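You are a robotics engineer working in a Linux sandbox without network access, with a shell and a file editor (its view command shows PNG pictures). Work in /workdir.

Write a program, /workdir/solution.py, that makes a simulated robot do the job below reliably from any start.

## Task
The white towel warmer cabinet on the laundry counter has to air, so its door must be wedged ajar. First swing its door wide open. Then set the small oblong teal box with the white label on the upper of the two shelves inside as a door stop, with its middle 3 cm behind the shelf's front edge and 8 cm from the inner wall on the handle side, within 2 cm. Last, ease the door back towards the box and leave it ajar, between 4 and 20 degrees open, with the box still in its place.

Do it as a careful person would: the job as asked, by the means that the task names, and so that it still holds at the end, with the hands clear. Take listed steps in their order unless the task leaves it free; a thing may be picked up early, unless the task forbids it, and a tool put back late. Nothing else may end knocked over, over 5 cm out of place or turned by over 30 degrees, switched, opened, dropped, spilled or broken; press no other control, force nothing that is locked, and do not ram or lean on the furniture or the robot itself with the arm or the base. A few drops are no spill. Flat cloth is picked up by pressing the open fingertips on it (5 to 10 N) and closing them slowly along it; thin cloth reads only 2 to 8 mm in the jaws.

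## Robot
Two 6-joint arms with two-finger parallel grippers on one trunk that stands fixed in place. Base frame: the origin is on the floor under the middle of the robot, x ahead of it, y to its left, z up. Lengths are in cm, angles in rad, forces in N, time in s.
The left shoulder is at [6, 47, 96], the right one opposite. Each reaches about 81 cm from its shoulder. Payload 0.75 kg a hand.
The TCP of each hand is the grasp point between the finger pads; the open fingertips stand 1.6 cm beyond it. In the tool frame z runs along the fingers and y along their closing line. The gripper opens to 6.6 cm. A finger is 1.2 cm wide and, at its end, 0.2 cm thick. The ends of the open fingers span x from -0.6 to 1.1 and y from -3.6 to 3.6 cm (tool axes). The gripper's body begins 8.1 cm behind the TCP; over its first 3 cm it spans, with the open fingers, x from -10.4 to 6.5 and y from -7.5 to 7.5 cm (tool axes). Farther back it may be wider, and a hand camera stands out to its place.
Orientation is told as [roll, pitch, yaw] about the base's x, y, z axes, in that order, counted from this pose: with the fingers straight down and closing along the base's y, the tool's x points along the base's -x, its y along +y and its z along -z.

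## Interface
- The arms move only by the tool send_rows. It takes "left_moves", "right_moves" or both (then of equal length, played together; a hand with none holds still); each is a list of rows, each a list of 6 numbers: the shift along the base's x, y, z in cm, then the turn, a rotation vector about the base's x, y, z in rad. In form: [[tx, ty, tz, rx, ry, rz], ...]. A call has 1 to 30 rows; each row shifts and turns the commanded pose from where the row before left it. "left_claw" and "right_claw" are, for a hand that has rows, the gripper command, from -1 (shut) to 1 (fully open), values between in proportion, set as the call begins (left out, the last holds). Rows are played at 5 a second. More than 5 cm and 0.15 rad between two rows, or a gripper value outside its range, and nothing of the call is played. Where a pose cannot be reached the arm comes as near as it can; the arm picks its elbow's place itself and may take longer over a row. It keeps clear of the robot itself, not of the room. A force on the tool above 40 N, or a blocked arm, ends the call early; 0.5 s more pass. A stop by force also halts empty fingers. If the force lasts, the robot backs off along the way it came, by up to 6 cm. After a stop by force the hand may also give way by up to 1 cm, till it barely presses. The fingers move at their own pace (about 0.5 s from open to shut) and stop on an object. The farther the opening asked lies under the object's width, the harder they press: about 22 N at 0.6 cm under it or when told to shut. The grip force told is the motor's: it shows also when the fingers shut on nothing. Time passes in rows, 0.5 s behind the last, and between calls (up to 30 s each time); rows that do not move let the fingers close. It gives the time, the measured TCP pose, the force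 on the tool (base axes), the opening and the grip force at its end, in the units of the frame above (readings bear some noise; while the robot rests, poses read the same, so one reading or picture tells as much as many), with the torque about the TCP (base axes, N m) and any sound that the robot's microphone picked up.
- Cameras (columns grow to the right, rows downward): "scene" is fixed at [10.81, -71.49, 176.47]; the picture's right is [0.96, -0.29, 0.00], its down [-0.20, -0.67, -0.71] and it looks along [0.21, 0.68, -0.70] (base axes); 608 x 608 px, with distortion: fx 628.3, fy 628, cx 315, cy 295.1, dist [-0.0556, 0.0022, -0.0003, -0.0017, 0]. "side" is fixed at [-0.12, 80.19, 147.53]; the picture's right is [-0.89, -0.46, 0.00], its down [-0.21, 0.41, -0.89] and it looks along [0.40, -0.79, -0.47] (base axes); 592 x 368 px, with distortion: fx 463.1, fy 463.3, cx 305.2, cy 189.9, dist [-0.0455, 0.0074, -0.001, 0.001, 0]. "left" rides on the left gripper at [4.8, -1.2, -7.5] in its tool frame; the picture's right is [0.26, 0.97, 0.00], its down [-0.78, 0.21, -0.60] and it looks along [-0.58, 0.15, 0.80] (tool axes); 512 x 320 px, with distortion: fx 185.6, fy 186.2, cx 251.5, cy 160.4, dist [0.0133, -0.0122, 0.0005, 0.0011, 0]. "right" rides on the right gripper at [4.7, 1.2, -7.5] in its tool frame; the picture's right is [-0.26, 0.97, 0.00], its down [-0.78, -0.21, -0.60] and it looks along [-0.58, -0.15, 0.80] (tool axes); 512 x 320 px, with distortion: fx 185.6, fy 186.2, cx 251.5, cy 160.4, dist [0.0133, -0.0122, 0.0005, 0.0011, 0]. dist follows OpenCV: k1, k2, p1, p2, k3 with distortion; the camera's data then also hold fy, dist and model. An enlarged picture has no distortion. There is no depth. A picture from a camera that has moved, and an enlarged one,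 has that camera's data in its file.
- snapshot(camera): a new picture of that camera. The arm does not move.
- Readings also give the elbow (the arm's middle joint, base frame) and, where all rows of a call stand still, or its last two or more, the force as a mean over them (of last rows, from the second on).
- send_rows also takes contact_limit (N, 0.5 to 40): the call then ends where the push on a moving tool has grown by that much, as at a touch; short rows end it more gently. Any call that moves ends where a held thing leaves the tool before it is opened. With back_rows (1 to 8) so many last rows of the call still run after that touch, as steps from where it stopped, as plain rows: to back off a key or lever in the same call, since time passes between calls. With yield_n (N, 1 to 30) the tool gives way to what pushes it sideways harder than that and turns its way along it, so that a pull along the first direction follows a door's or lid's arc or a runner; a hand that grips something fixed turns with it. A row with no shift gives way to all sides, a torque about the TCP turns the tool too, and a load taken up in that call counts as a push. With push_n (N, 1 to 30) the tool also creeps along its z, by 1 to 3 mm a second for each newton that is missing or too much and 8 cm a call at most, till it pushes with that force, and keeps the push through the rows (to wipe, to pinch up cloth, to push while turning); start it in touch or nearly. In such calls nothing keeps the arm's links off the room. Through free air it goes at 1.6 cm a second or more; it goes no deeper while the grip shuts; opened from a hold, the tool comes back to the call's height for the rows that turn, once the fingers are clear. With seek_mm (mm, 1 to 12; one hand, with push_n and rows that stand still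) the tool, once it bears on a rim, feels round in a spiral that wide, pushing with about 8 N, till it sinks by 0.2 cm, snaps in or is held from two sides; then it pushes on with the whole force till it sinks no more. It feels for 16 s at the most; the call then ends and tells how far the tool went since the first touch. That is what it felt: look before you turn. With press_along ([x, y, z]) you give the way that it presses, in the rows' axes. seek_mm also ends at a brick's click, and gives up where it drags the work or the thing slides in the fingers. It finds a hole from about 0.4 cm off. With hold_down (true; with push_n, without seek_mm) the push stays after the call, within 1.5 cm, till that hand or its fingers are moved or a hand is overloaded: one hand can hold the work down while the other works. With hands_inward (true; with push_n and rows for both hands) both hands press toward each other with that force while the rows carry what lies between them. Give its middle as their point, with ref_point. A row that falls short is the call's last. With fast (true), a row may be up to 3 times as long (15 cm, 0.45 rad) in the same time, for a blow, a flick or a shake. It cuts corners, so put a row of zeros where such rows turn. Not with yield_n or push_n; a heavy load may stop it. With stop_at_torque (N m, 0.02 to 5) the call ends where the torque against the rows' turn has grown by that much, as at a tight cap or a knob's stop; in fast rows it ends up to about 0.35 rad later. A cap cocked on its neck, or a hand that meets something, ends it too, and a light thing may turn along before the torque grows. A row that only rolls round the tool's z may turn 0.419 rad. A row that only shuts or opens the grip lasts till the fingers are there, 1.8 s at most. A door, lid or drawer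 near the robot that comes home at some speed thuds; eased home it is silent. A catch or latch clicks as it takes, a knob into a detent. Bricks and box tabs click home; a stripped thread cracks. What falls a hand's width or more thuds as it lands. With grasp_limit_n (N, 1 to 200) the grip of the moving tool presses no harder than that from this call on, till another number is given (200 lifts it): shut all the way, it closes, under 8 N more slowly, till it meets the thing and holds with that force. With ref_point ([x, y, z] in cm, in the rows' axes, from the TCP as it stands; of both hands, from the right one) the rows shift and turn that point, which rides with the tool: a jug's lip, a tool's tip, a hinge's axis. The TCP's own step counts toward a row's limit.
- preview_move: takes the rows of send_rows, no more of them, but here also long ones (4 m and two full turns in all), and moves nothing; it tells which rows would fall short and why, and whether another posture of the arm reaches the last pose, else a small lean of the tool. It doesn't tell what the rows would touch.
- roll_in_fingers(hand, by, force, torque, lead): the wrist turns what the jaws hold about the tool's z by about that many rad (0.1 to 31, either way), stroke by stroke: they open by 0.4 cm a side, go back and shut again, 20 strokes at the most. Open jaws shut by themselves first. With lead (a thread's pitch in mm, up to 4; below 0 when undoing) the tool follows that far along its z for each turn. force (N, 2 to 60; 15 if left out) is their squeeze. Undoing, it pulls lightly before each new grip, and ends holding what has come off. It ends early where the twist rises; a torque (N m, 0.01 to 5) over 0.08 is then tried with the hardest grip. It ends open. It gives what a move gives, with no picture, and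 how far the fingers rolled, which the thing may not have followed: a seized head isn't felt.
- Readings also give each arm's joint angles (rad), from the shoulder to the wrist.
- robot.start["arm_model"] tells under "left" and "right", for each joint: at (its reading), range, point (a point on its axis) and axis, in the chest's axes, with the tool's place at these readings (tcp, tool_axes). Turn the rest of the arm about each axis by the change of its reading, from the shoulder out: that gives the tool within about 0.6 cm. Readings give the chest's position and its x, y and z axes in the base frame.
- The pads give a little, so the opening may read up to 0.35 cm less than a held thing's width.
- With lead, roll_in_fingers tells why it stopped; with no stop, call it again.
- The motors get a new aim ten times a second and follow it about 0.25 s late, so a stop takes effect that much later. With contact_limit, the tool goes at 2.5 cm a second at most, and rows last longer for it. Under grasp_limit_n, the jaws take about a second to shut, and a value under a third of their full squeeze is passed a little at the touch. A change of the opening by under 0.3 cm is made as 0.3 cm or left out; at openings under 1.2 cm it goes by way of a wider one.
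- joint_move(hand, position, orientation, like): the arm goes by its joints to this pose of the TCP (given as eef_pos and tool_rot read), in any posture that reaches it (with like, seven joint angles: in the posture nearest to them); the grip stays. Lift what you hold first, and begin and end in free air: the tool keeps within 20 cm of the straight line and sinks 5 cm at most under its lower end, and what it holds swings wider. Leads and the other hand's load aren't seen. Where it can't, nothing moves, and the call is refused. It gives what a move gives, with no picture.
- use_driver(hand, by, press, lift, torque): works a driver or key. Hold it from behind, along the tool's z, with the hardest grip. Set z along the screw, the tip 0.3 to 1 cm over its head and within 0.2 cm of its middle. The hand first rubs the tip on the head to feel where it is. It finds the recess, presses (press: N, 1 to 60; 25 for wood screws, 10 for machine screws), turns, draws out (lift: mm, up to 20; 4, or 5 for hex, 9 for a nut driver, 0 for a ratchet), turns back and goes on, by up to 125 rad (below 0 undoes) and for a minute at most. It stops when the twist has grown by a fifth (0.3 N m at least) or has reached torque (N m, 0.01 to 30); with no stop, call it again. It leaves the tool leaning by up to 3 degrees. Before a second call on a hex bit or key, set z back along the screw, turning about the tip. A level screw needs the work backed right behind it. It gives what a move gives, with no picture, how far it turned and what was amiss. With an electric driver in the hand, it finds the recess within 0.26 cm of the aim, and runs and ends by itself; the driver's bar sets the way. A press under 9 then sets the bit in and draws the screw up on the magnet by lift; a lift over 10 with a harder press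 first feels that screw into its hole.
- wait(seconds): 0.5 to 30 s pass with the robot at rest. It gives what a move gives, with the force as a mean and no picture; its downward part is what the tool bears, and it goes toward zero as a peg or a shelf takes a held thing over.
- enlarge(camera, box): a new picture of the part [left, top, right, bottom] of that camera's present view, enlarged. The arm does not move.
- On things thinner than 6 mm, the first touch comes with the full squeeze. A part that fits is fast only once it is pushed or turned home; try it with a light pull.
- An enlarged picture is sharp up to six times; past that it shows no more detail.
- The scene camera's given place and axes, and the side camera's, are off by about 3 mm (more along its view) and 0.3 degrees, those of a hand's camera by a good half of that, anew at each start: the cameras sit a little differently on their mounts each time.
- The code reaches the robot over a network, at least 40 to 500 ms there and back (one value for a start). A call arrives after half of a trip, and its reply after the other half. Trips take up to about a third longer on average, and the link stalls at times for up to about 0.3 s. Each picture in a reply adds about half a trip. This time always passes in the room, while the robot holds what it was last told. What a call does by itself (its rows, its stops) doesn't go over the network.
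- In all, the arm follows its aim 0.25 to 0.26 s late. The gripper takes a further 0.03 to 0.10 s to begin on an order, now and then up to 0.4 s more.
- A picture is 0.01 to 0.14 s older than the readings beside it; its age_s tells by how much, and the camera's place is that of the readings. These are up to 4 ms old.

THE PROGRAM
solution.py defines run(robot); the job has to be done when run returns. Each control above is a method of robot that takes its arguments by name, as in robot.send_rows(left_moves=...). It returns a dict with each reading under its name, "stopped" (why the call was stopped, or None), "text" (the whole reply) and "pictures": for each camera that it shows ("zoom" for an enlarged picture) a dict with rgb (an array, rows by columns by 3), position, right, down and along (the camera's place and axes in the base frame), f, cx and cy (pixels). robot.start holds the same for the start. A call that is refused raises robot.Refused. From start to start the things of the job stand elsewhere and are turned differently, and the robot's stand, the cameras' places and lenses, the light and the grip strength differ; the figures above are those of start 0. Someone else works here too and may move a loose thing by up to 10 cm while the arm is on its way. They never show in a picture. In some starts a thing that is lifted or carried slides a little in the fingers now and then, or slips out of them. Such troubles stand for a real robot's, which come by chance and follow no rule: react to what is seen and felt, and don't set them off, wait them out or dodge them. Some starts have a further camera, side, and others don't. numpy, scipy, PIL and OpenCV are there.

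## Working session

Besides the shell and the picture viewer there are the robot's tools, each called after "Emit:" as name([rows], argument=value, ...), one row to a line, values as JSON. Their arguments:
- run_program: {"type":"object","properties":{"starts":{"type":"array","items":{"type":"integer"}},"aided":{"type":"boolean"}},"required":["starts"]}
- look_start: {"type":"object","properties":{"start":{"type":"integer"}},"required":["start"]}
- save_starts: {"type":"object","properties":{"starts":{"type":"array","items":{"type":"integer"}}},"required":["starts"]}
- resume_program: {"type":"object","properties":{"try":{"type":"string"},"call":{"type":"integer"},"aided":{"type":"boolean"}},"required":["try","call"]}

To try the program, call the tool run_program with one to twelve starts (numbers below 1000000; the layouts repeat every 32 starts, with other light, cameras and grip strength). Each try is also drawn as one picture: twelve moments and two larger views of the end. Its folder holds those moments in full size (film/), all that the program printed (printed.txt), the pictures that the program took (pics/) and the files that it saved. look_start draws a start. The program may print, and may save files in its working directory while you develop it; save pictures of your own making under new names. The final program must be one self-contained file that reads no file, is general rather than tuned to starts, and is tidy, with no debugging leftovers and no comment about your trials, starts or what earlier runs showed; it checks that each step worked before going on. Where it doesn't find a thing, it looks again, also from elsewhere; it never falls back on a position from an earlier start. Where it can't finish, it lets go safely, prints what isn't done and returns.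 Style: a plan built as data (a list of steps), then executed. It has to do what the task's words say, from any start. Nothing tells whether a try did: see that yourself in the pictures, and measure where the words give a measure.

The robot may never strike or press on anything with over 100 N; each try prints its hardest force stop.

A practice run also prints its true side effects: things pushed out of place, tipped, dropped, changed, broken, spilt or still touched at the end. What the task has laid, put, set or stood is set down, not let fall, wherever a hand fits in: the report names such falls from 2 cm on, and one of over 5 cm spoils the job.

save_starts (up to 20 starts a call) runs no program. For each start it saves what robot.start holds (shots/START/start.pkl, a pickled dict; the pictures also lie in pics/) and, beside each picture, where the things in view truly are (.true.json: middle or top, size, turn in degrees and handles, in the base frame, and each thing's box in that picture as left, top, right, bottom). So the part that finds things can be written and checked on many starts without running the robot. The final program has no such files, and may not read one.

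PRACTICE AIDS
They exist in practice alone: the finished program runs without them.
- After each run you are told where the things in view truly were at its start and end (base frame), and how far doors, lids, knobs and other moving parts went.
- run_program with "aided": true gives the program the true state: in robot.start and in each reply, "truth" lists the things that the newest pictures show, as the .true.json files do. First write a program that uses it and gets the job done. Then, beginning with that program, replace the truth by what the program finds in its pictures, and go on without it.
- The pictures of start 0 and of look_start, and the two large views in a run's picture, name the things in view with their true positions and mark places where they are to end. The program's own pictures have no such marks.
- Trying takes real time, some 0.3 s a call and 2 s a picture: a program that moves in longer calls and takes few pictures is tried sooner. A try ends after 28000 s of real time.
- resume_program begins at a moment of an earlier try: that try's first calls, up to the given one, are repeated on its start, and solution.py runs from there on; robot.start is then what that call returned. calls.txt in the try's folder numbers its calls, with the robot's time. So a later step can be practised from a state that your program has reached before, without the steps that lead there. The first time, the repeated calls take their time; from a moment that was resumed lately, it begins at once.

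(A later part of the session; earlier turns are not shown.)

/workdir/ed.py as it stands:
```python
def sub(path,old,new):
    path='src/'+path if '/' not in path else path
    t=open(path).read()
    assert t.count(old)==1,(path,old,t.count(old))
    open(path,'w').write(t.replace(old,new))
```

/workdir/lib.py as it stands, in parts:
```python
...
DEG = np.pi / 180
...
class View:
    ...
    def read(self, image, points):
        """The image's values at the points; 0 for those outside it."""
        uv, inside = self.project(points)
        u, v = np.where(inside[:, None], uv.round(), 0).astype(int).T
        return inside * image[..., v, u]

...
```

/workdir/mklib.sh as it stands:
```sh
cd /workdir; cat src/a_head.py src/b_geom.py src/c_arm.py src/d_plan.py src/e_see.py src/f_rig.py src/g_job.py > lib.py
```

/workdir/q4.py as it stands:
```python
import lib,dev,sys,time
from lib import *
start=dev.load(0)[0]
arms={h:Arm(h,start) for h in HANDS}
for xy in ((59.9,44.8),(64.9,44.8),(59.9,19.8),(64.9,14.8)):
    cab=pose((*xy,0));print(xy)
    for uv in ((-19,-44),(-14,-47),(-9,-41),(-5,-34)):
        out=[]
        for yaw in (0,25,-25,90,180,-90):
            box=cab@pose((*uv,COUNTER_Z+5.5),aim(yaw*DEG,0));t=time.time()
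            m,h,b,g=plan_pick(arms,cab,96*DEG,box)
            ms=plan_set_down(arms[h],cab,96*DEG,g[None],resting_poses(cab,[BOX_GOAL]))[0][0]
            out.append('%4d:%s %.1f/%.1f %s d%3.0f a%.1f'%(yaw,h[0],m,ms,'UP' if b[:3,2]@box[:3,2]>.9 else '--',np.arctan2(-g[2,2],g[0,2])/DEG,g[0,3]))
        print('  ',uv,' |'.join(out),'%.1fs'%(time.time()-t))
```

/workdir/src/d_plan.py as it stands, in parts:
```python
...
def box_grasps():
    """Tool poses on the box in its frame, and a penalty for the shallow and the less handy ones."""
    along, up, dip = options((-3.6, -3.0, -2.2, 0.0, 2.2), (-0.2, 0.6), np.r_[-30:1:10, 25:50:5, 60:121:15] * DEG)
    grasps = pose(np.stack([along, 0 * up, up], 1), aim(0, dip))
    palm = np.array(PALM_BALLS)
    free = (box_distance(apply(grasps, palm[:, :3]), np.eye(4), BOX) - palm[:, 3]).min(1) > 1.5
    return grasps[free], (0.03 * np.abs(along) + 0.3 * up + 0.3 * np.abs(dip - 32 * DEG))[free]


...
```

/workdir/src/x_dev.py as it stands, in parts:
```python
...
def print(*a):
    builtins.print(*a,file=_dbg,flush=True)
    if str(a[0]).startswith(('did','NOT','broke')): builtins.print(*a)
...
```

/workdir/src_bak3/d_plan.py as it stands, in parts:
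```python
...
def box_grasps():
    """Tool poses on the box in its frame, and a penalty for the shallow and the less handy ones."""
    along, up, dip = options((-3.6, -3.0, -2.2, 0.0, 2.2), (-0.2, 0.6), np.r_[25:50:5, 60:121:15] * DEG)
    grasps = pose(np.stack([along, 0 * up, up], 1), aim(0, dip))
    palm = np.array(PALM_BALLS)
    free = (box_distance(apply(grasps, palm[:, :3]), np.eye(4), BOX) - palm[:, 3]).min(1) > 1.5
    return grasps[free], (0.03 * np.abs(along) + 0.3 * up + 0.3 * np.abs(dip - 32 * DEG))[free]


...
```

```bash
cd /workdir; rm -rf src_bak4; cp -r src src_bak4; python - <<'E'
from ed import sub
import re
sub('d_plan.py' if False else 'src/d_plan.py',"np.r_[-30:1:10, 25:50:5, 60:121:15] * DEG","np.r_[25:50:5, 60:121:15] * DEG") if open('ed.py').read().find('src/')<0 else sub('d_plan.py',"np.r_[-30:1:10, 25:50:5, 60:121:15] * DEG","np.r_[25:50:5, 60:121:15] * DEG")
E
cat ed.py; grep -n "25:50:5" src/d_plan.py; sh mklib.sh; python q4.py
```

```text
def sub(path,old,new):
    path='src/'+path if '/' not in path else path
    t=open(path).read()
    assert t.count(old)==1,(path,old,t.count(old))
    open(path,'w').write(t.replace(old,new))
163:    along, up, dip = options((-3.6, -3.0, -2.2, 0.0, 2.2), (-0.2, 0.6), np.r_[25:50:5, 60:121:15] * DEG)
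(59.9, 44.8)
   (-19, -44)    0:l 2.5/2.5 -- d 30 a-3.0 |  25:l 2.5/2.5 -- d 30 a-3.0 | -25:l 2.5/2.5 -- d 30 a-3.0 |  90:l 2.5/2.5 UP d 30 a-3.0 | 180:l 2.5/2.5 UP d 30 a-3.0 | -90:r 2.9/-2.2 UP d 45 a0.0 0.6s
   (-14, -47)    0:l 2.5/2.5 -- d 30 a-3.0 |  25:l 2.3/2.3 -- d 35 a-3.6 | -25:l 2.5/2.5 -- d 30 a-3.0 |  90:l 2.5/2.5 UP d 30 a-3.0 | 180:l 2.5/2.5 UP d 30 a-3.0 | -90:r 2.9/-2.2 UP d 45 a0.0 0.6s
   (-9, -41)    0:l 2.5/2.5 -- d 30 a-3.0 |  25:l 2.5/2.5 -- d 30 a-3.0 | -25:l 2.5/2.5 -- d 30 a-3.0 |  90:l 2.5/2.5 UP d 30 a-3.0 | 180:l 2.5/2.5 UP d 30 a-3.0 | -90:r 2.5/-2.2 UP d 45 a0.0 0.6s
   (-5, -34)    0:l 2.5/2.5 -- d 30 a-3.0 |  25:l 2.5/2.5 -- d 30 a-3.0 | -25:l 1.9/2.3 -- d 35 a-3.6 |  90:l 2.5/2.5 -- d 30 a-3.0 | 180:l 2.5/2.5 UP d 30 a-3.0 | -90:l 2.5/2.5 -- d 30 a-3.0 0.7s
(64.9, 44.8)
   (-19, -44)    0:l 2.6/2.6 -- d 30 a-3.6 |  25:l 2.5/2.6 -- d 30 a-3.6 | -25:l 2.6/2.6 -- d 30 a-3.6 |  90:l 2.6/2.6 UP d 30 a-3.6 | 180:l 2.6/2.6 UP d 30 a-3.6 | -90:r 2.9/-2.2 UP d 45 a0.0 0.5s
   (-14, -47)    0:l 1.7/2.2 -- d 35 a-3.6 |  25:l 2.2/2.6 -- d 30 a-3.6 | -25:l 2.4/2.6 -- d 30 a-3.6 |  90:l 1.7/2.2 UP d 35 a-3.6 | 180:l 2.5/-2.2 UP d 45 a0.0 | -90:r 2.9/-2.2 UP d 45 a0.0 0.5s
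   (-9, -41)    0:l 2.0/2.0 -- d 35 a-3.6 |  25:l 2.6/2.6 -- d 30 a-3.6 | -25:l 2.0/2.2 -- d 30 a-3.0 |  90:l 2.7/-2.2 UP d 45 a0.0 | 180:l 2.0/2.0 UP d 35 a-3.6 | -90:r 1.2/-2.2 UP d 75 a-3.6 0.5s
   (-5, -34)    0:l 2.6/2.6 -- d 30 a-3.6 |  25:l 2.6/2.6 -- d 30 a-3.6 | -25:l 2.7/-2.2 -- d 45 a0.0 |  90:l 2.6/2.6 -- d 30 a-3.6 | 180:l 2.6/2.6 UP d 30 a-3.6 | -90:l 2.6/2.6 -- d 30 a-3.6 0.6s
(59.9, 19.8)
   (-19, -44)    0:r 2.6/2.6 UP d 25 a-3.0 |  25:r 2.2/2.2 UP d 25 a-2.2 | -25:r 2.5/2.5 UP d 30 a-3.0 |  90:r 2.5/2.5 UP d 30 a-3.0 | 180:r 2.5/2.5 UP d 30 a-3.0 | -90:r 2.5/2.5 UP d 30 a-3.0 0.1s
   (-14, -47)    0:r 1.7/2.2 UP d 25 a-2.2 |  25:r 2.5/2.5 -- d 30 a-3.0 | -25:r 2.4/2.5 UP d 30 a-3.0 |  90:r 2.5/2.5 UP d 30 a-3.0 | 180:r 2.5/2.5 UP d 30 a-3.0 | -90:r 2.5/2.5 UP d 30 a-3.0 0.1s
   (-9, -41)    0:r 2.5/2.5 -- d 30 a-3.0 |  25:r 2.5/2.5 -- d 30 a-3.0 | -25:r 2.5/2.5 -- d 30 a-3.0 |  90:r 2.5/2.5 -- d 30 a-3.0 | 180:r 2.5/2.5 UP d 30 a-3.0 | -90:r 2.5/2.5 UP d 30 a-3.0 0.1s
   (-5, -34)    0:r 2.5/2.5 -- d 30 a-3.0 |  25:r 1.9/1.9 -- d 40 a-3.6 | -25:r 2.5/2.5 -- d 30 a-3.0 |  90:r 2.5/2.5 -- d 30 a-3.0 | 180:r 2.5/2.5 UP d 30 a-3.0 | -90:r 2.5/2.5 -- d 30 a-3.0 0.7s
(64.9, 14.8)
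   (-19, -44)    0:r 2.0/2.2 UP d 25 a-2.2 |  25:r 1.3/2.2 UP d 25 a-2.2 | -25:r 2.5/2.5 UP d 30 a-3.0 |  90:r 2.5/2.5 UP d 30 a-3.0 | 180:r 2.5/2.5 UP d 30 a-3.0 | -90:r 2.5/2.5 UP d 30 a-3.0 0.1s
   (-14, -47)    0:r 2.5/2.5 -- d 30 a-3.0 |  25:r 2.5/2.5 -- d 30 a-3.0 | -25:r 1.5/2.2 UP d 25 a-2.2 |  90:r 2.5/2.5 UP d 30 a-3.0 | 180:r 2.5/2.5 UP d 30 a-3.0 | -90:r 2.5/2.5 UP d 30 a-3.0 0.1s
   (-9, -41)    0:r 2.5/2.5 -- d 30 a-3.0 |  25:r 2.5/2.5 -- d 30 a-3.0 | -25:r 2.5/2.5 -- d 30 a-3.0 |  90:r 2.5/2.5 -- d 30 a-3.0 | 180:r 2.5/2.5 UP d 30 a-3.0 | -90:r 2.5/2.5 UP d 30 a-3.0 0.1s
   (-5, -34)    0:r 2.5/2.5 -- d 30 a-3.0 |  25:r -1.0/-2.2 -- d 60 a-2.2 | -25:r 2.5/2.5 -- d 30 a-3.0 |  90:r 2.5/2.5 -- d 30 a-3.0 | 180:r 2.5/2.5 UP d 30 a-3.0 | -90:r 2.5/2.5 -- d 30 a-3.0 0.6s
```

```bash
cd /workdir; sh mklib.sh; cp lib.py solution.py; awk 'length>120' solution.py; python -c "import solution"; python -m pyflakes solution.py 2>&1 | head; grep -n "print\|open(" solution.py; wc -l solution.py
```

```text
python3.13: No module named pyflakes
1228:    def check_open(self):
1392:    def keep_open(self):
1469:        print("broke off:", error)
1479:        print("done:" if worked else "did not work:", step.name)
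1483:            print("NOT DONE:", "; ".join(step.name for step in PLAN[index:]))
1485 solution.py
```

Emit:
run_program(starts=[5024,5025,5026,5027,5028,5029,5030,5031,5032,5033,5034,5035])

```text
start 5024: the program ran to its end; ended at 190 s after 103 calls; force stops 0; side effects: none; picture: runs/032_start5024/film.png
truly, at the start (base frame, cm): towel warmer door middle [61.3, 23.9, 100.9], turned to 0.0 degrees (shut 0.0, open 110.0); slide box middle [44.0, -0.8, 83.7], turned -90.0 degrees
truly, at the end (base frame, cm): towel warmer door middle [57.5, 24.0, 100.9], turned to 10.4 degrees (shut 0.0, open 110.0); slide box middle [66.9, 14.0, 103.5], turned -91.0 degrees; top towel warmer shelf top [75.8, 24.0, 100.8], turned -90.0 degrees; dish cloth middle [77.1, 23.8, 115.1], its own corners [[67.7, 33.7, 115.1], [67.1, 14.9, 115.1], [86.0, 14.3, 115.2], [86.5, 33.0, 115.2]], 100% lying open
truly, parts that move: towel warmer door turns from 0 (shut) to 110 (open) degrees: 0 at the start, 0 to 99 on the way, 10.4 at the end; towel warmer switch turns from -7 (shut) to 7 (open) degrees: -7 at the start, -7 to -7 on the way, -7 at the end; cleaning top drawer slides from 0 (shut) to 360 (open) mm: 0 at the start, 0 to 0 on the way, 0 at the end
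done: find the cabinet
done: pull the door open by its handle
done: swing the door wide open
done: look into the open cabinet
done: find the box
done: pick up the box
did not work: set the box on the upper shelf
done: find the box
done: pick up the box
done: set the box on the upper shelf
done: have the door wide open
done: check the box's place
done: ease the door back until it is ajar
done: check the door and the box through the gap
done: clear the hands

start 5025: the program ran to its end; ended at 201 s after 108 calls; force stops 0; side effects: none; picture: runs/032_start5025/film.png
truly, at the start (base frame, cm): towel warmer door middle [66.3, -6.1, 100.9], turned to 0.0 degrees (shut 0.0, open 110.0); slide box middle [48.3, -30.3, 83.7], turned -90.0 degrees
truly, at the end (base frame, cm): towel warmer door middle [62.2, -6.0, 100.9], turned to 11.4 degrees (shut 0.0, open 110.0); slide box middle [71.7, -16.1, 103.5], turned -85.0 degrees
truly, parts that move: towel warmer door turns from 0 (shut) to 110 (open) degrees: 0 at the start, 0 to 96.5 on the way, 11.4 at the end; towel warmer switch turns from -7 (shut) to 7 (open) degrees: -7 at the start, -7 to -7 on the way, -7 at the end; cleaning top drawer slides from 0 (shut) to 360 (open) mm: 0 at the start, 0 to 0 on the way, 0 at the end
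done: find the cabinet
done: pull the door open by its handle
done: swing the door wide open
done: look into the open cabinet
done: find the box
did not work: pick up the box
done: find the box
done: pick up the box
done: set the box on the upper shelf
done: have the door wide open
done: check the box's place
done: ease the door back until it is ajar
done: check the door and the box through the gap
done: clear the hands

start 5026: the program ran to its end; ended at 205 s after 106 calls; force stops 0; side effects: none; picture: runs/032_start5026/film.png
truly, at the start (base frame, cm): towel warmer door middle [61.3, -1.1, 100.9], turned to 0.0 degrees (shut 0.0, open 110.0); slide box middle [44.2, -27.8, 83.7], turned -90.0 degrees
truly, at the end (base frame, cm): towel warmer door middle [57.4, -1.0, 100.9], turned to 10.8 degrees (shut 0.0, open 110.0); slide box middle [66.9, -11.2, 103.5], turned -85.0 degrees; top towel warmer shelf top [75.8, -1.0, 100.8], turned -90.0 degrees; wrapped soap middle [60.0, -46.3, 82.4], turned 180.0 degrees; towel warmer switch middle [61.3, -16.0, 84.4], turned to -7.0 degrees (shut -7.0, open 7.0)
truly, parts that move: towel warmer door turns from 0 (shut) to 110 (open) degrees: 0 at the start, 0 to 96.7 on the way, 10.8 at the end; towel warmer switch turns from -7 (shut) to 7 (open) degrees: -7 at the start, -7 to -7 on the way, -7 at the end; cleaning top drawer slides from 0 (shut) to 360 (open) mm: 0 at the start, 0 to 0 on the way, 0 at the end; mending top drawer slides from 0 (shut) to 360 (open) mm: 0 at the start, 0 to 0 on the way, 0 at the end
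done: find the cabinet
done: pull the door open by its handle
done: swing the door wide open
done: look into the open cabinet
done: find the box
did not work: pick up the box
done: find the box
done: pick up the box
done: set the box on the upper shelf
done: have the door wide open
done: check the box's place
done: ease the door back until it is ajar
done: check the door and the box through the gap
done: clear the hands

start 5027: the program ran to its end; ended at 182 s after 95 calls; force stops 0; side effects: none; picture: runs/032_start5027/film.png
truly, at the start (base frame, cm): towel warmer door middle [61.3, -1.1, 100.9], turned to 0.0 degrees (shut 0.0, open 110.0); slide box middle [45.5, -28.1, 83.7], turned -90.0 degrees
truly, at the end (base frame, cm): towel warmer door middle [57.3, -1.0, 100.9], turned to 11.1 degrees (shut 0.0, open 110.0); slide box middle [66.9, -10.7, 103.5], turned -85.0 degrees; top towel warmer shelf top [75.8, -1.0, 100.8], turned -90.0 degrees; wrapped soap middle [61.2, -47.0, 82.4], turned 180.0 degrees; towel warmer switch middle [61.3, -16.0, 84.4], turned to -7.0 degrees (shut -7.0, open 7.0)
truly, parts that move: towel warmer door turns from 0 (shut) to 110 (open) degrees: 0 at the start, 0 to 95.7 on the way, 11.1 at the end; towel warmer switch turns from -7 (shut) to 7 (open) degrees: -7 at the start, -7 to -7 on the way, -7 at the end; cleaning top drawer slides from 0 (shut) to 360 (open) mm: 0 at the start, 0 to 0 on the way, 0 at the end
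done: find the cabinet
done: pull the door open by its handle
done: swing the door wide open
done: look into the open cabinet
done: find the box
done: pick up the box
done: set the box on the upper shelf
done: have the door wide open
done: check the box's place
done: ease the door back until it is ajar
done: check the door and the box through the gap
done: clear the hands

start 5028: the program ran to its end; ended at 175 s after 93 calls; force stops 0; side effects: none; picture: runs/032_start5028/film.png
truly, at the start (base frame, cm): towel warmer door middle [61.3, -1.1, 100.9], turned to 0.0 degrees (shut 0.0, open 110.0); slide box middle [43.6, -26.9, 83.7], turned -90.0 degrees
truly, at the end (base frame, cm): towel warmer door middle [57.2, -1.0, 100.9], turned to 11.3 degrees (shut 0.0, open 110.0); slide box middle [66.7, -10.8, 103.5], turned -90.0 degrees; wrapped soap middle [60.0, -45.4, 82.4], turned 180.0 degrees; towel warmer switch middle [61.3, -16.0, 84.4], turned to -7.0 degrees (shut -7.0, open 7.0); dish cloth middle [77.1, -1.3, 115.1], its own corners [[67.7, 8.6, 115.1], [67.1, -10.1, 115.1], [85.9, -10.8, 115.2], [86.5, 7.9, 115.2]], 100% lying open
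truly, parts that move: towel warmer door turns from 0 (shut) to 110 (open) degrees: 0 at the start, 0 to 96.8 on the way, 11.3 at the end; towel warmer switch turns from -7 (shut) to 7 (open) degrees: -7 at the start, -7 to -7 on the way, -7 at the end; cleaning top drawer slides from 0 (shut) to 360 (open) mm: 0 at the start, 0 to 0 on the way, 0 at the end
done: find the cabinet
done: pull the door open by its handle
done: swing the door wide open
done: look into the open cabinet
done: find the box
done: pick up the box
done: set the box on the upper shelf
done: have the door wide open
done: check the box's place
done: ease the door back until it is ajar
done: check the door and the box through the gap
done: clear the hands

start 5029: the program ran to its end; ended at 176 s after 87 calls; force stops 0; side effects: none; picture: runs/032_start5029/film.png
truly, at the start (base frame, cm): towel warmer door middle [61.3, 23.9, 100.9], turned to 0.0 degrees (shut 0.0, open 110.0); slide box middle [45.7, -3.4, 83.7], turned -90.0 degrees
truly, at the end (base frame, cm): towel warmer door middle [57.1, 24.0, 100.9], turned to 11.5 degrees (shut 0.0, open 110.0); slide box middle [66.8, 13.8, 103.5], turned -88.0 degrees; top towel warmer shelf top [75.8, 24.0, 100.8], turned -90.0 degrees; dish cloth middle [77.1, 23.8, 115.1], its own corners [[67.7, 33.7, 115.1], [67.1, 14.9, 115.1], [86.0, 14.3, 115.2], [86.5, 33.0, 115.2]], 100% lying open
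truly, parts that move: towel warmer door turns from 0 (shut) to 110 (open) degrees: 0 at the start, 0 to 96.7 on the way, 11.5 at the end; towel warmer switch turns from -7 (shut) to 7 (open) degrees: -7 at the start, -7 to -7 on the way, -7 at the end; cleaning top drawer slides from 0 (shut) to 360 (open) mm: 0 at the start, 0 to 0 on the way, 0 at the end
done: find the cabinet
done: pull the door open by its handle
done: swing the door wide open
done: look into the open cabinet
done: find the box
done: pick up the box
done: set the box on the upper shelf
done: have the door wide open
done: check the box's place
done: ease the door back until it is ajar
done: check the door and the box through the gap
done: clear the hands

start 5030: the program ran to its end; ended at 189 s after 97 calls; force stops 0; side effects: none; picture: runs/032_start5030/film.png
truly, at the start (base frame, cm): towel warmer door middle [61.3, -1.1, 100.9], turned to 0.0 degrees (shut 0.0, open 110.0); slide box middle [44.1, -26.3, 83.7], turned -90.0 degrees
truly, at the end (base frame, cm): towel warmer door middle [57.4, -1.0, 100.9], turned to 10.7 degrees (shut 0.0, open 110.0); slide box middle [66.8, -11.2, 103.5], turned -85.0 degrees; wrapped soap middle [60.0, -48.9, 82.4], turned 180.0 degrees; towel warmer switch middle [61.3, -16.0, 84.4], turned to -7.0 degrees (shut -7.0, open 7.0)
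truly, parts that move: towel warmer door turns from 0 (shut) to 110 (open) degrees: 0 at the start, 0 to 96.6 on the way, 10.7 at the end; towel warmer switch turns from -7 (shut) to 7 (open) degrees: -7 at the start, -7 to -7 on the way, -7 at the end; cleaning top drawer slides from 0 (shut) to 360 (open) mm: 0 at the start, 0 to 0 on the way, 0 at the end
done: find the cabinet
done: pull the door open by its handle
done: swing the door wide open
done: look into the open cabinet
done: find the box
done: pick up the box
done: set the box on the upper shelf
done: have the door wide open
done: check the box's place
done: ease the door back until it is ajar
done: check the door and the box through the gap
done: clear the hands

start 5031: the program ran to its end; ended at 27 s after 18 calls; force stops 0; side effects: none; picture: runs/032_start5031/film.png
truly, at the start (base frame, cm): towel warmer door middle [61.3, 23.9, 100.9], turned to 0.0 degrees (shut 0.0, open 110.0); slide box middle [44.8, -2.2, 83.7], turned -90.0 degrees
truly, at the end (base frame, cm): towel warmer door middle [61.3, 23.9, 100.9], turned to 0.0 degrees (shut 0.0, open 110.0); slide box middle [44.8, -2.2, 83.7], turned -90.0 degrees
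truly, parts that move: towel warmer door turns from 0 (shut) to 110 (open) degrees: 0 at the start, 0 to 0 on the way, 0 at the end
did not work: find the cabinet
did not work: find the cabinet
did not work: find the cabinet
NOT DONE: find the cabinet; pull the door open by its handle; swing the door wide open; look into the open cabinet; find the box; pick up the box; set the box on the upper shelf; have the door wide open; check the box's place; ease the door back until it is ajar; check the door and the box through the gap; clear the hands

start 5032: the program ran to its end; ended at 161 s after 88 calls; force stops 0; side effects: none; picture: runs/032_start5032/film.png
truly, at the start (base frame, cm): towel warmer door middle [66.3, 23.9, 100.9], turned to 0.0 degrees (shut 0.0, open 110.0); slide box middle [49.1, -2.7, 83.7], turned -90.0 degrees
truly, at the end (base frame, cm): towel warmer door middle [62.0, 24.1, 100.9], turned to 12.0 degrees (shut 0.0, open 110.0); slide box middle [71.9, 14.2, 103.5], turned -100.0 degrees; top towel warmer shelf top [80.8, 24.0, 100.8], turned -90.0 degrees; dish cloth middle [82.1, 23.8, 115.1], its own corners [[72.7, 33.7, 115.1], [72.1, 14.9, 115.1], [91.0, 14.3, 115.2], [91.5, 33.0, 115.2]], 100% lying open
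truly, parts that move: towel warmer door turns from 0 (shut) to 110 (open) degrees: 0 at the start, 0 to 96.1 on the way, 12 at the end; towel warmer switch turns from -7 (shut) to 7 (open) degrees: -7 at the start, -7 to -7 on the way, -7 at the end; cleaning top drawer slides from 0 (shut) to 360 (open) mm: 0 at the start, 0 to 0 on the way, 0 at the end
done: find the cabinet
done: pull the door open by its handle
done: swing the door wide open
done: look into the open cabinet
done: find the box
done: pick up the box
done: set the box on the upper shelf
done: have the door wide open
done: check the box's place
done: ease the door back until it is ajar
done: check the door and the box through the gap
done: clear the hands

start 5033: the program ran to its end; ended at 185 s after 88 calls; force stops 0; side effects: none; picture: runs/032_start5033/film.png
truly, at the start (base frame, cm): towel warmer door middle [61.3, 23.9, 100.9], turned to 0.0 degrees (shut 0.0, open 110.0); slide box middle [45.7, -2.8, 83.7], turned -90.0 degrees
truly, at the end (base frame, cm): towel warmer door middle [57.1, 24.0, 100.9], turned to 11.4 degrees (shut 0.0, open 110.0); slide box middle [66.9, 13.8, 103.5], turned -89.0 degrees; top towel warmer shelf top [75.8, 24.0, 100.8], turned -90.0 degrees; dish cloth middle [77.1, 23.8, 115.1], its own corners [[67.7, 33.7, 115.1], [67.1, 14.9, 115.1], [86.0, 14.3, 115.2], [86.5, 33.0, 115.2]], 100% lying open
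truly, parts that move: towel warmer door turns from 0 (shut) to 110 (open) degrees: 0 at the start, 0 to 96.9 on the way, 11.4 at the end; towel warmer switch turns from -7 (shut) to 7 (open) degrees: -7 at the start, -7 to -7 on the way, -7 at the end; cleaning top drawer slides from 0 (shut) to 360 (open) mm: 0 at the start, 0 to 0 on the way, 0 at the end
done: find the cabinet
done: pull the door open by its handle
done: swing the door wide open
done: look into the open cabinet
done: find the box
done: pick up the box
done: set the box on the upper shelf
done: have the door wide open
done: check the box's place
done: ease the door back until it is ajar
done: check the door and the box through the gap
done: clear the hands

start 5034: the program ran to its end; ended at 190 s after 96 calls; force stops 0; side effects: none; picture: runs/032_start5034/film.png
truly, at the start (base frame, cm): towel warmer door middle [61.3, -1.1, 100.9], turned to 0.0 degrees (shut 0.0, open 110.0); slide box middle [45.9, -28.7, 83.7], turned -90.0 degrees
truly, at the end (base frame, cm): towel warmer door middle [57.2, -1.0, 100.9], turned to 11.2 degrees (shut 0.0, open 110.0); slide box middle [66.6, -11.0, 103.5], turned -87.0 degrees; top towel warmer shelf top [75.8, -1.0, 100.8], turned -90.0 degrees; wrapped soap middle [58.7, -47.0, 82.4], turned -180.0 degrees; towel warmer switch middle [61.4, -16.0, 84.4], turned to -7.0 degrees (shut -7.0, open 7.0); dish cloth middle [77.1, -1.2, 115.1], its own corners [[67.7, 8.7, 115.1], [67.1, -10.1, 115.1], [86.0, -10.7, 115.2], [86.5, 8.0, 115.2]], 100% lying open
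truly, parts that move: towel warmer door turns from 0 (shut) to 110 (open) degrees: 0 at the start, 0 to 96.7 on the way, 11.2 at the end; towel warmer switch turns from -7 (shut) to 7 (open) degrees: -7 at the start, -7 to -7 on the way, -7 at the end; cleaning top drawer slides from 0 (shut) to 360 (open) mm: 0 at the start, 0 to 0 on the way, 0 at the end
done: find the cabinet
done: pull the door open by its handle
done: swing the door wide open
done: look into the open cabinet
done: find the box
done: pick up the box
done: set the box on the upper shelf
done: have the door wide open
done: check the box's place
done: ease the door back until it is ajar
done: check the door and the box through the gap
done: clear the hands

start 5035: the program ran to its end; ended at 239 s after 98 calls; force stops 0; side effects: none; picture: runs/032_start5035/film.png
truly, at the start (base frame, cm): towel warmer door middle [61.3, -1.1, 100.9], turned to 0.0 degrees (shut 0.0, open 110.0); slide box middle [43.7, -25.9, 83.7], turned -90.0 degrees; towel warmer switch middle [61.4, -16.0, 84.4], turned to -7.0 degrees (shut -7.0, open 7.0)
truly, at the end (base frame, cm): towel warmer door middle [57.4, -1.0, 100.9], turned to 10.8 degrees (shut 0.0, open 110.0); slide box middle [66.8, -11.2, 103.5], turned -85.0 degrees; wrapped soap middle [60.0, -48.4, 82.4], turned -180.0 degrees; towel warmer switch middle [61.4, -16.0, 84.4], turned to -7.0 degrees (shut -7.0, open 7.0)
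truly, parts that move: towel warmer door turns from 0 (shut) to 110 (open) degrees: 0 at the start, 0 to 96.6 on the way, 10.8 at the end; towel warmer switch turns from -7 (shut) to 7 (open) degrees: -7 at the start, -7 to -7 on the way, -7 at the end; cleaning top drawer slides from 0 (shut) to 360 (open) mm: 0 at the start, 0 to 0 on the way, 0 at the end
done: find the cabinet
done: pull the door open by its handle
done: swing the door wide open
done: look into the open cabinet
done: find the box
done: pick up the box
done: set the box on the upper shelf
done: have the door wide open
done: check the box's place
done: ease the door back until it is ajar
done: check the door and the box through the gap
done: clear the hands
```

View /workdir/runs/032_start5031/film.png

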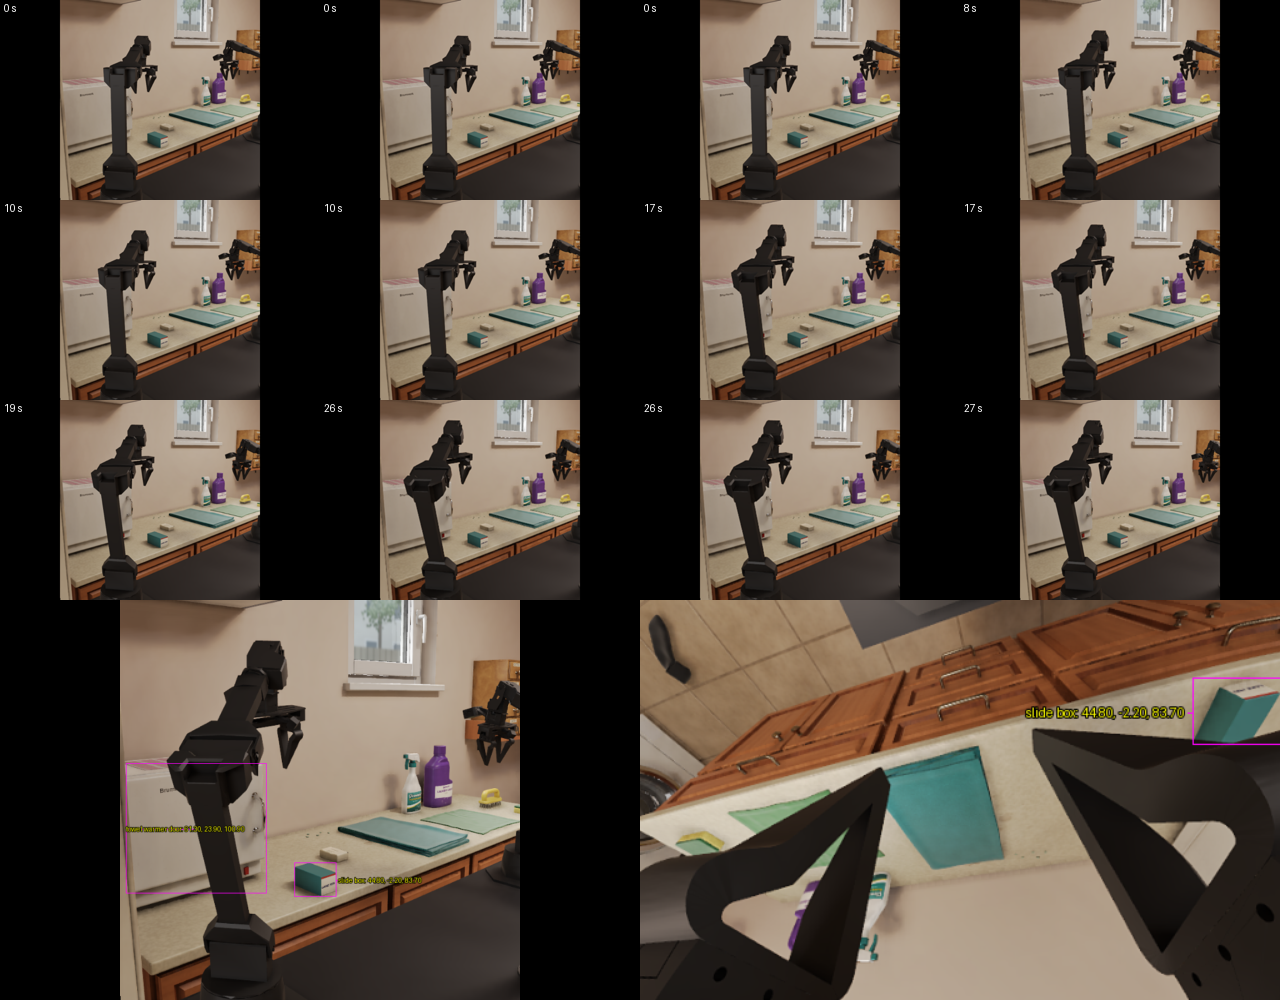

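```bash
cd /workdir; ls runs/032_start5031 runs/032_start5031/pics; cat runs/032_start5031/calls.txt; cat dev.py; ls shots | wc -l; ls shots
```

```text
runs/032_start5031:
calls.txt
film
film.png
pics
printed.txt
solution.py

runs/032_start5031/pics:
000_left.json
000_left.png
000_right.json
000_right.png
000_scene.json
000_scene.png
000_side.json
000_side.png
001_scene.json
001_scene.png
002_side.json
002_side.png
003_left.json
003_left.png
004_right.json
004_right.png
008_scene.json
008_scene.png
009_side.json
009_side.png
010_left.json
010_left.png
011_right.json
011_right.png
015_scene.json
015_scene.png
016_side.json
016_side.png
017_left.json
017_left.png
018_right.json
018_right.png
1 0.1 s snapshot
2 0.3 s snapshot
3 2.5 s snapshot
4 2.6 s snapshot
5 8.3 s send_rows
6 9.5 s send_rows
7 9.6 s snapshot
8 9.8 s snapshot
9 11.8 s snapshot
10 12.0 s snapshot
11 17.5 s send_rows
12 18.7 s send_rows
13 18.8 s snapshot
14 18.9 s snapshot
15 20.8 s snapshot
16 21.0 s snapshot
17 26.0 s send_rows
18 27.2 s send_rows
import pickle,json,glob,numpy as np,os,cv2
def load(i):
    s=pickle.load(open(f'shots/{i}/start.pkl','rb'))
    T={}
    for f in glob.glob(f'shots/{i}/pics/*.true.json'):
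        for t in json.load(open(f))['things']: T[t['name']]=t
    return s,T
def loadpic(f):
    p=json.load(open(f.replace('.png','.json')))
    p={k:(np.array(v) if isinstance(v,list) else v) for k,v in p.items()}
    p['rgb']=cv2.imread(f)[:,:,::-1].copy();return p
def proj(p,X):
    d=np.asarray(X,float)-p['position']
    z=d@p['along'];x=d@p['right']/z;y=d@p['down']/z
    if 'dist' in p:
        k1,k2,p1,p2,k3=p['dist'];r2=x*x+y*y;g=1+r2*(k1+r2*(k2+r2*k3))
        x,y=x*g+2*p1*x*y+p2*(r2+2*x*x),y*g+p1*(r2+2*y*y)+2*p2*x*y
    return np.stack([x*p['f']+p['cx'],y*p.get('fy',p['f'])+p['cy']],-1)
def ray(p,uv):
    K=np.array([[p['f'],0,p['cx']],[0,p.get('fy',p['f']),p['cy']],[0,0,1]])
    n=cv2.undistortPoints(np.array(uv,float).reshape(-1,1,2),K,np.array(p.get('dist',np.zeros(5)),float)).reshape(-1,2)
    d=n[:,:1]*p['right']+n[:,1:]*p['down']+p['along']
    return d/np.linalg.norm(d,axis=1,keepdims=True)
def ortho(p,org,a,b,ra,rb,s):
    A,B=np.meshgrid(np.arange(ra[0],ra[1],np.sign(ra[1]-ra[0])/s),np.arange(rb[0],rb[1],np.sign(rb[1]-rb[0])/s))
    X=np.array(org,float)+A[...,None]*np.array(a)+B[...,None]*np.array(b)
    uv=proj(p,X).astype(np.float32)
    im=cv2.remap(p['rgb'],uv[...,0],uv[...,1],cv2.INTER_CUBIC).astype(np.float32)
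    H,W=p['rgb'].shape[:2]
    bad=(uv[...,0]<0)|(uv[...,1]<0)|(uv[...,0]>W-1)|(uv[...,1]>H-1)
    im[bad]=np.nan
    return im
def grid(im,ra,rb,s,step=5):
    im=np.nan_to_num(im).clip(0,255).astype(np.uint8)[:,:,::-1].copy()
    for v in range(-200,200,step):
        x=int(round((v-ra[0])*s*np.sign(ra[1]-ra[0])))
        if 0<=x<im.shape[1]: cv2.putText(im,str(v),(x+2,10),0,0.35,(0,255,255));im[::4,x]=(255,0,0)
        y=int(round((v-rb[0])*s*np.sign(rb[1]-rb[0])))
        if 0<=y<im.shape[0]: cv2.putText(im,str(v),(0,y-2),0,0.35,(0,255,255));im[y,::4]=(255,0,0)
    return im
52
0
1
10
100
11
12
13
133
14
15
16
166
17
18
19
199
2
20
21
22
23
232
24
25
26
265
27
28
29
298
3
30
31
331
364
397
4
430
463
496
5
529
562
595
6
628
661
694
7
727
8
9
```

Emit:
save_starts(starts=[5031])

```text
shots/5031: start.pkl, pics/000_scene.true.json, pics/000_right.true.json, pics/000_left.true.json, pics/000_side.true.json
```

```bash
cd /workdir; python - <<'E'
import cv2,numpy as np
d='runs/032_start5031/pics/'
ims=[cv2.imread(d+f) for f in ('001_scene.png','002_side.png','003_left.png','004_right.png','015_scene.png','016_side.png','017_left.png','018_right.png')]
print([i.shape for i in ims])
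H=420
ims=[cv2.resize(i,(int(i.shape[1]*H/i.shape[0]),H)) if k%4<2 else cv2.copyMakeBorder(cv2.resize(i,(448,280)),0,H-280,0,0,0) for k,i in enumerate(ims)]
cv2.imwrite('v/a.png',np.vstack([np.hstack(ims[:4]),np.hstack(ims[4:])]))
E
cat runs/032_start5031/pics/001_scene.json runs/032_start5031/pics/002_side.json; cat sim.py | head -80
```

```text
[(608, 608, 3), (368, 592, 3), (320, 512, 3), (320, 512, 3), (608, 608, 3), (368, 592, 3), (320, 512, 3), (320, 512, 3)]
{"position": [-55.61, 86.16, 134.22], "right": [-0.68, -0.7332, 0.0], "down": [-0.1437, 0.1333, -0.9806], "along": [0.719, -0.6668, -0.196], "f": 778.0, "cx": 315.0, "cy": 295.1, "fy": 777.6, "dist": [-0.0556, 0.0022, -0.0003, -0.0017, 0], "model": "radial", "age_s": 0.084}{"position": [-122.43, 143.88, 151.65], "right": [-0.6736, -0.7391, 0.0], "down": [-0.1443, 0.1315, -0.9808], "along": [0.7249, -0.6607, -0.1952], "f": 491.0, "cx": 305.2, "cy": 189.9, "fy": 491.3, "dist": [-0.0455, 0.0074, -0.001, 0.001, 0], "model": "radial", "age_s": 0.073}"""Kinematic dry run of the whole plan with perfect senses: prints routes' clearances."""
import lib,dev,sys,time
from lib import *
np.set_printoptions(suppress=True,linewidth=200,precision=2)
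class Dry(Job):
    def __init__(s,st):
        start,truth=dev.load(st)[:2];s.start=start
        class R:pass
        r=R();r.start=dict(start);Job.__init__(s,r);g=s.rig
        g.reading={k:v for k,v in start.items() if k!='pictures'}
        def follow(hand,tools,step):
            arm=g.arms[hand];q=arm.solve(np.array(tools))[0]
            g.reading[hand+'_joint angles']=np.insert(q[-1]*arm.senses,2,0);return True
        def grip(hand,o):
            g.reading[hand+'_grip_width']=o or s.width;return o or s.width
        route=g.route
        def route2(hand,target,blocks,care):
            t=time.time();w=route(hand,target,blocks,care);arm=g.arms[hand]
            if w is None: print('    no route',hand,care,'%.1fs'%(time.time()-t));return w
            q=arm.solve(w)[0];wall=arm.gaps(q,g.opening(hand),[(s.cabinet,c) for c in WALLS],False).min()
            print('   ',hand,'care',care,'to',w[-1][:3,3],'len %.0f'%np.linalg.norm(np.diff(w[:,:3,3],axis=0),axis=1).sum(),'zmax %.0f q3min %.2f q5min %.2f room %.2f wall %.1f'%(w[:,2,3].max(),q[:,2].min(),q[:,4].min(),arm.room(q).min(),wall),'%.1fs'%(time.time()-t));return w
        g.follow,g.grip,g.route=follow,grip,route2;s.width=1.0;g.fixed_views=lambda:[]
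    def look(s,hand): return 1
    def look_at_door(s,e,*v): s.angle=e;return True
    def track_box(s,h,d): return True
    def check_grasp(s): return s.hand is not None
    def lift_box(s,hand):
        t=s.rig.tool(hand);s.hold(hand,squared(inv(s.box)@t));s.rig.follow(hand,[shifted(t,x) for x in way_out(s.cabinet,s.box)],1);return True
if __name__=='__main__':
  import json,glob
  for st in map(int,sys.argv[1:]):
    j=Dry(st);T={}
    for f in glob.glob('shots/%d/**/*.true.json'%st,recursive=True):
        d=json.load(open(f))
        for t in (d if isinstance(d,list) else d.get('things',[])): T[t['name']]=t
    j.cabinet=pose((*T['towel warmer door']['pivot'][:2],0));j.box=pose(T['slide box']['centre']) if 'slide box' in T else j.cabinet@pose((-15,-47,83.75))
    print('start',st,j.cabinet[:2,3])
    for f,w in ((j.unlatch,1),(j.swing_wide,0),(j.check_open,0),(j.pick_box,5.6),(j.place_box,5.6),(j.check_box,0),(j.ease_door,0),(j.check_gap,0),(j.clear_hands,0)):
        j.width=w;r=f();print('  ',f.__name__,r,'%.0f'%(j.angle/DEG),'box yaw %.0f'%(np.arctan2(j.box[1,0],j.box[0,0])/DEG))
```

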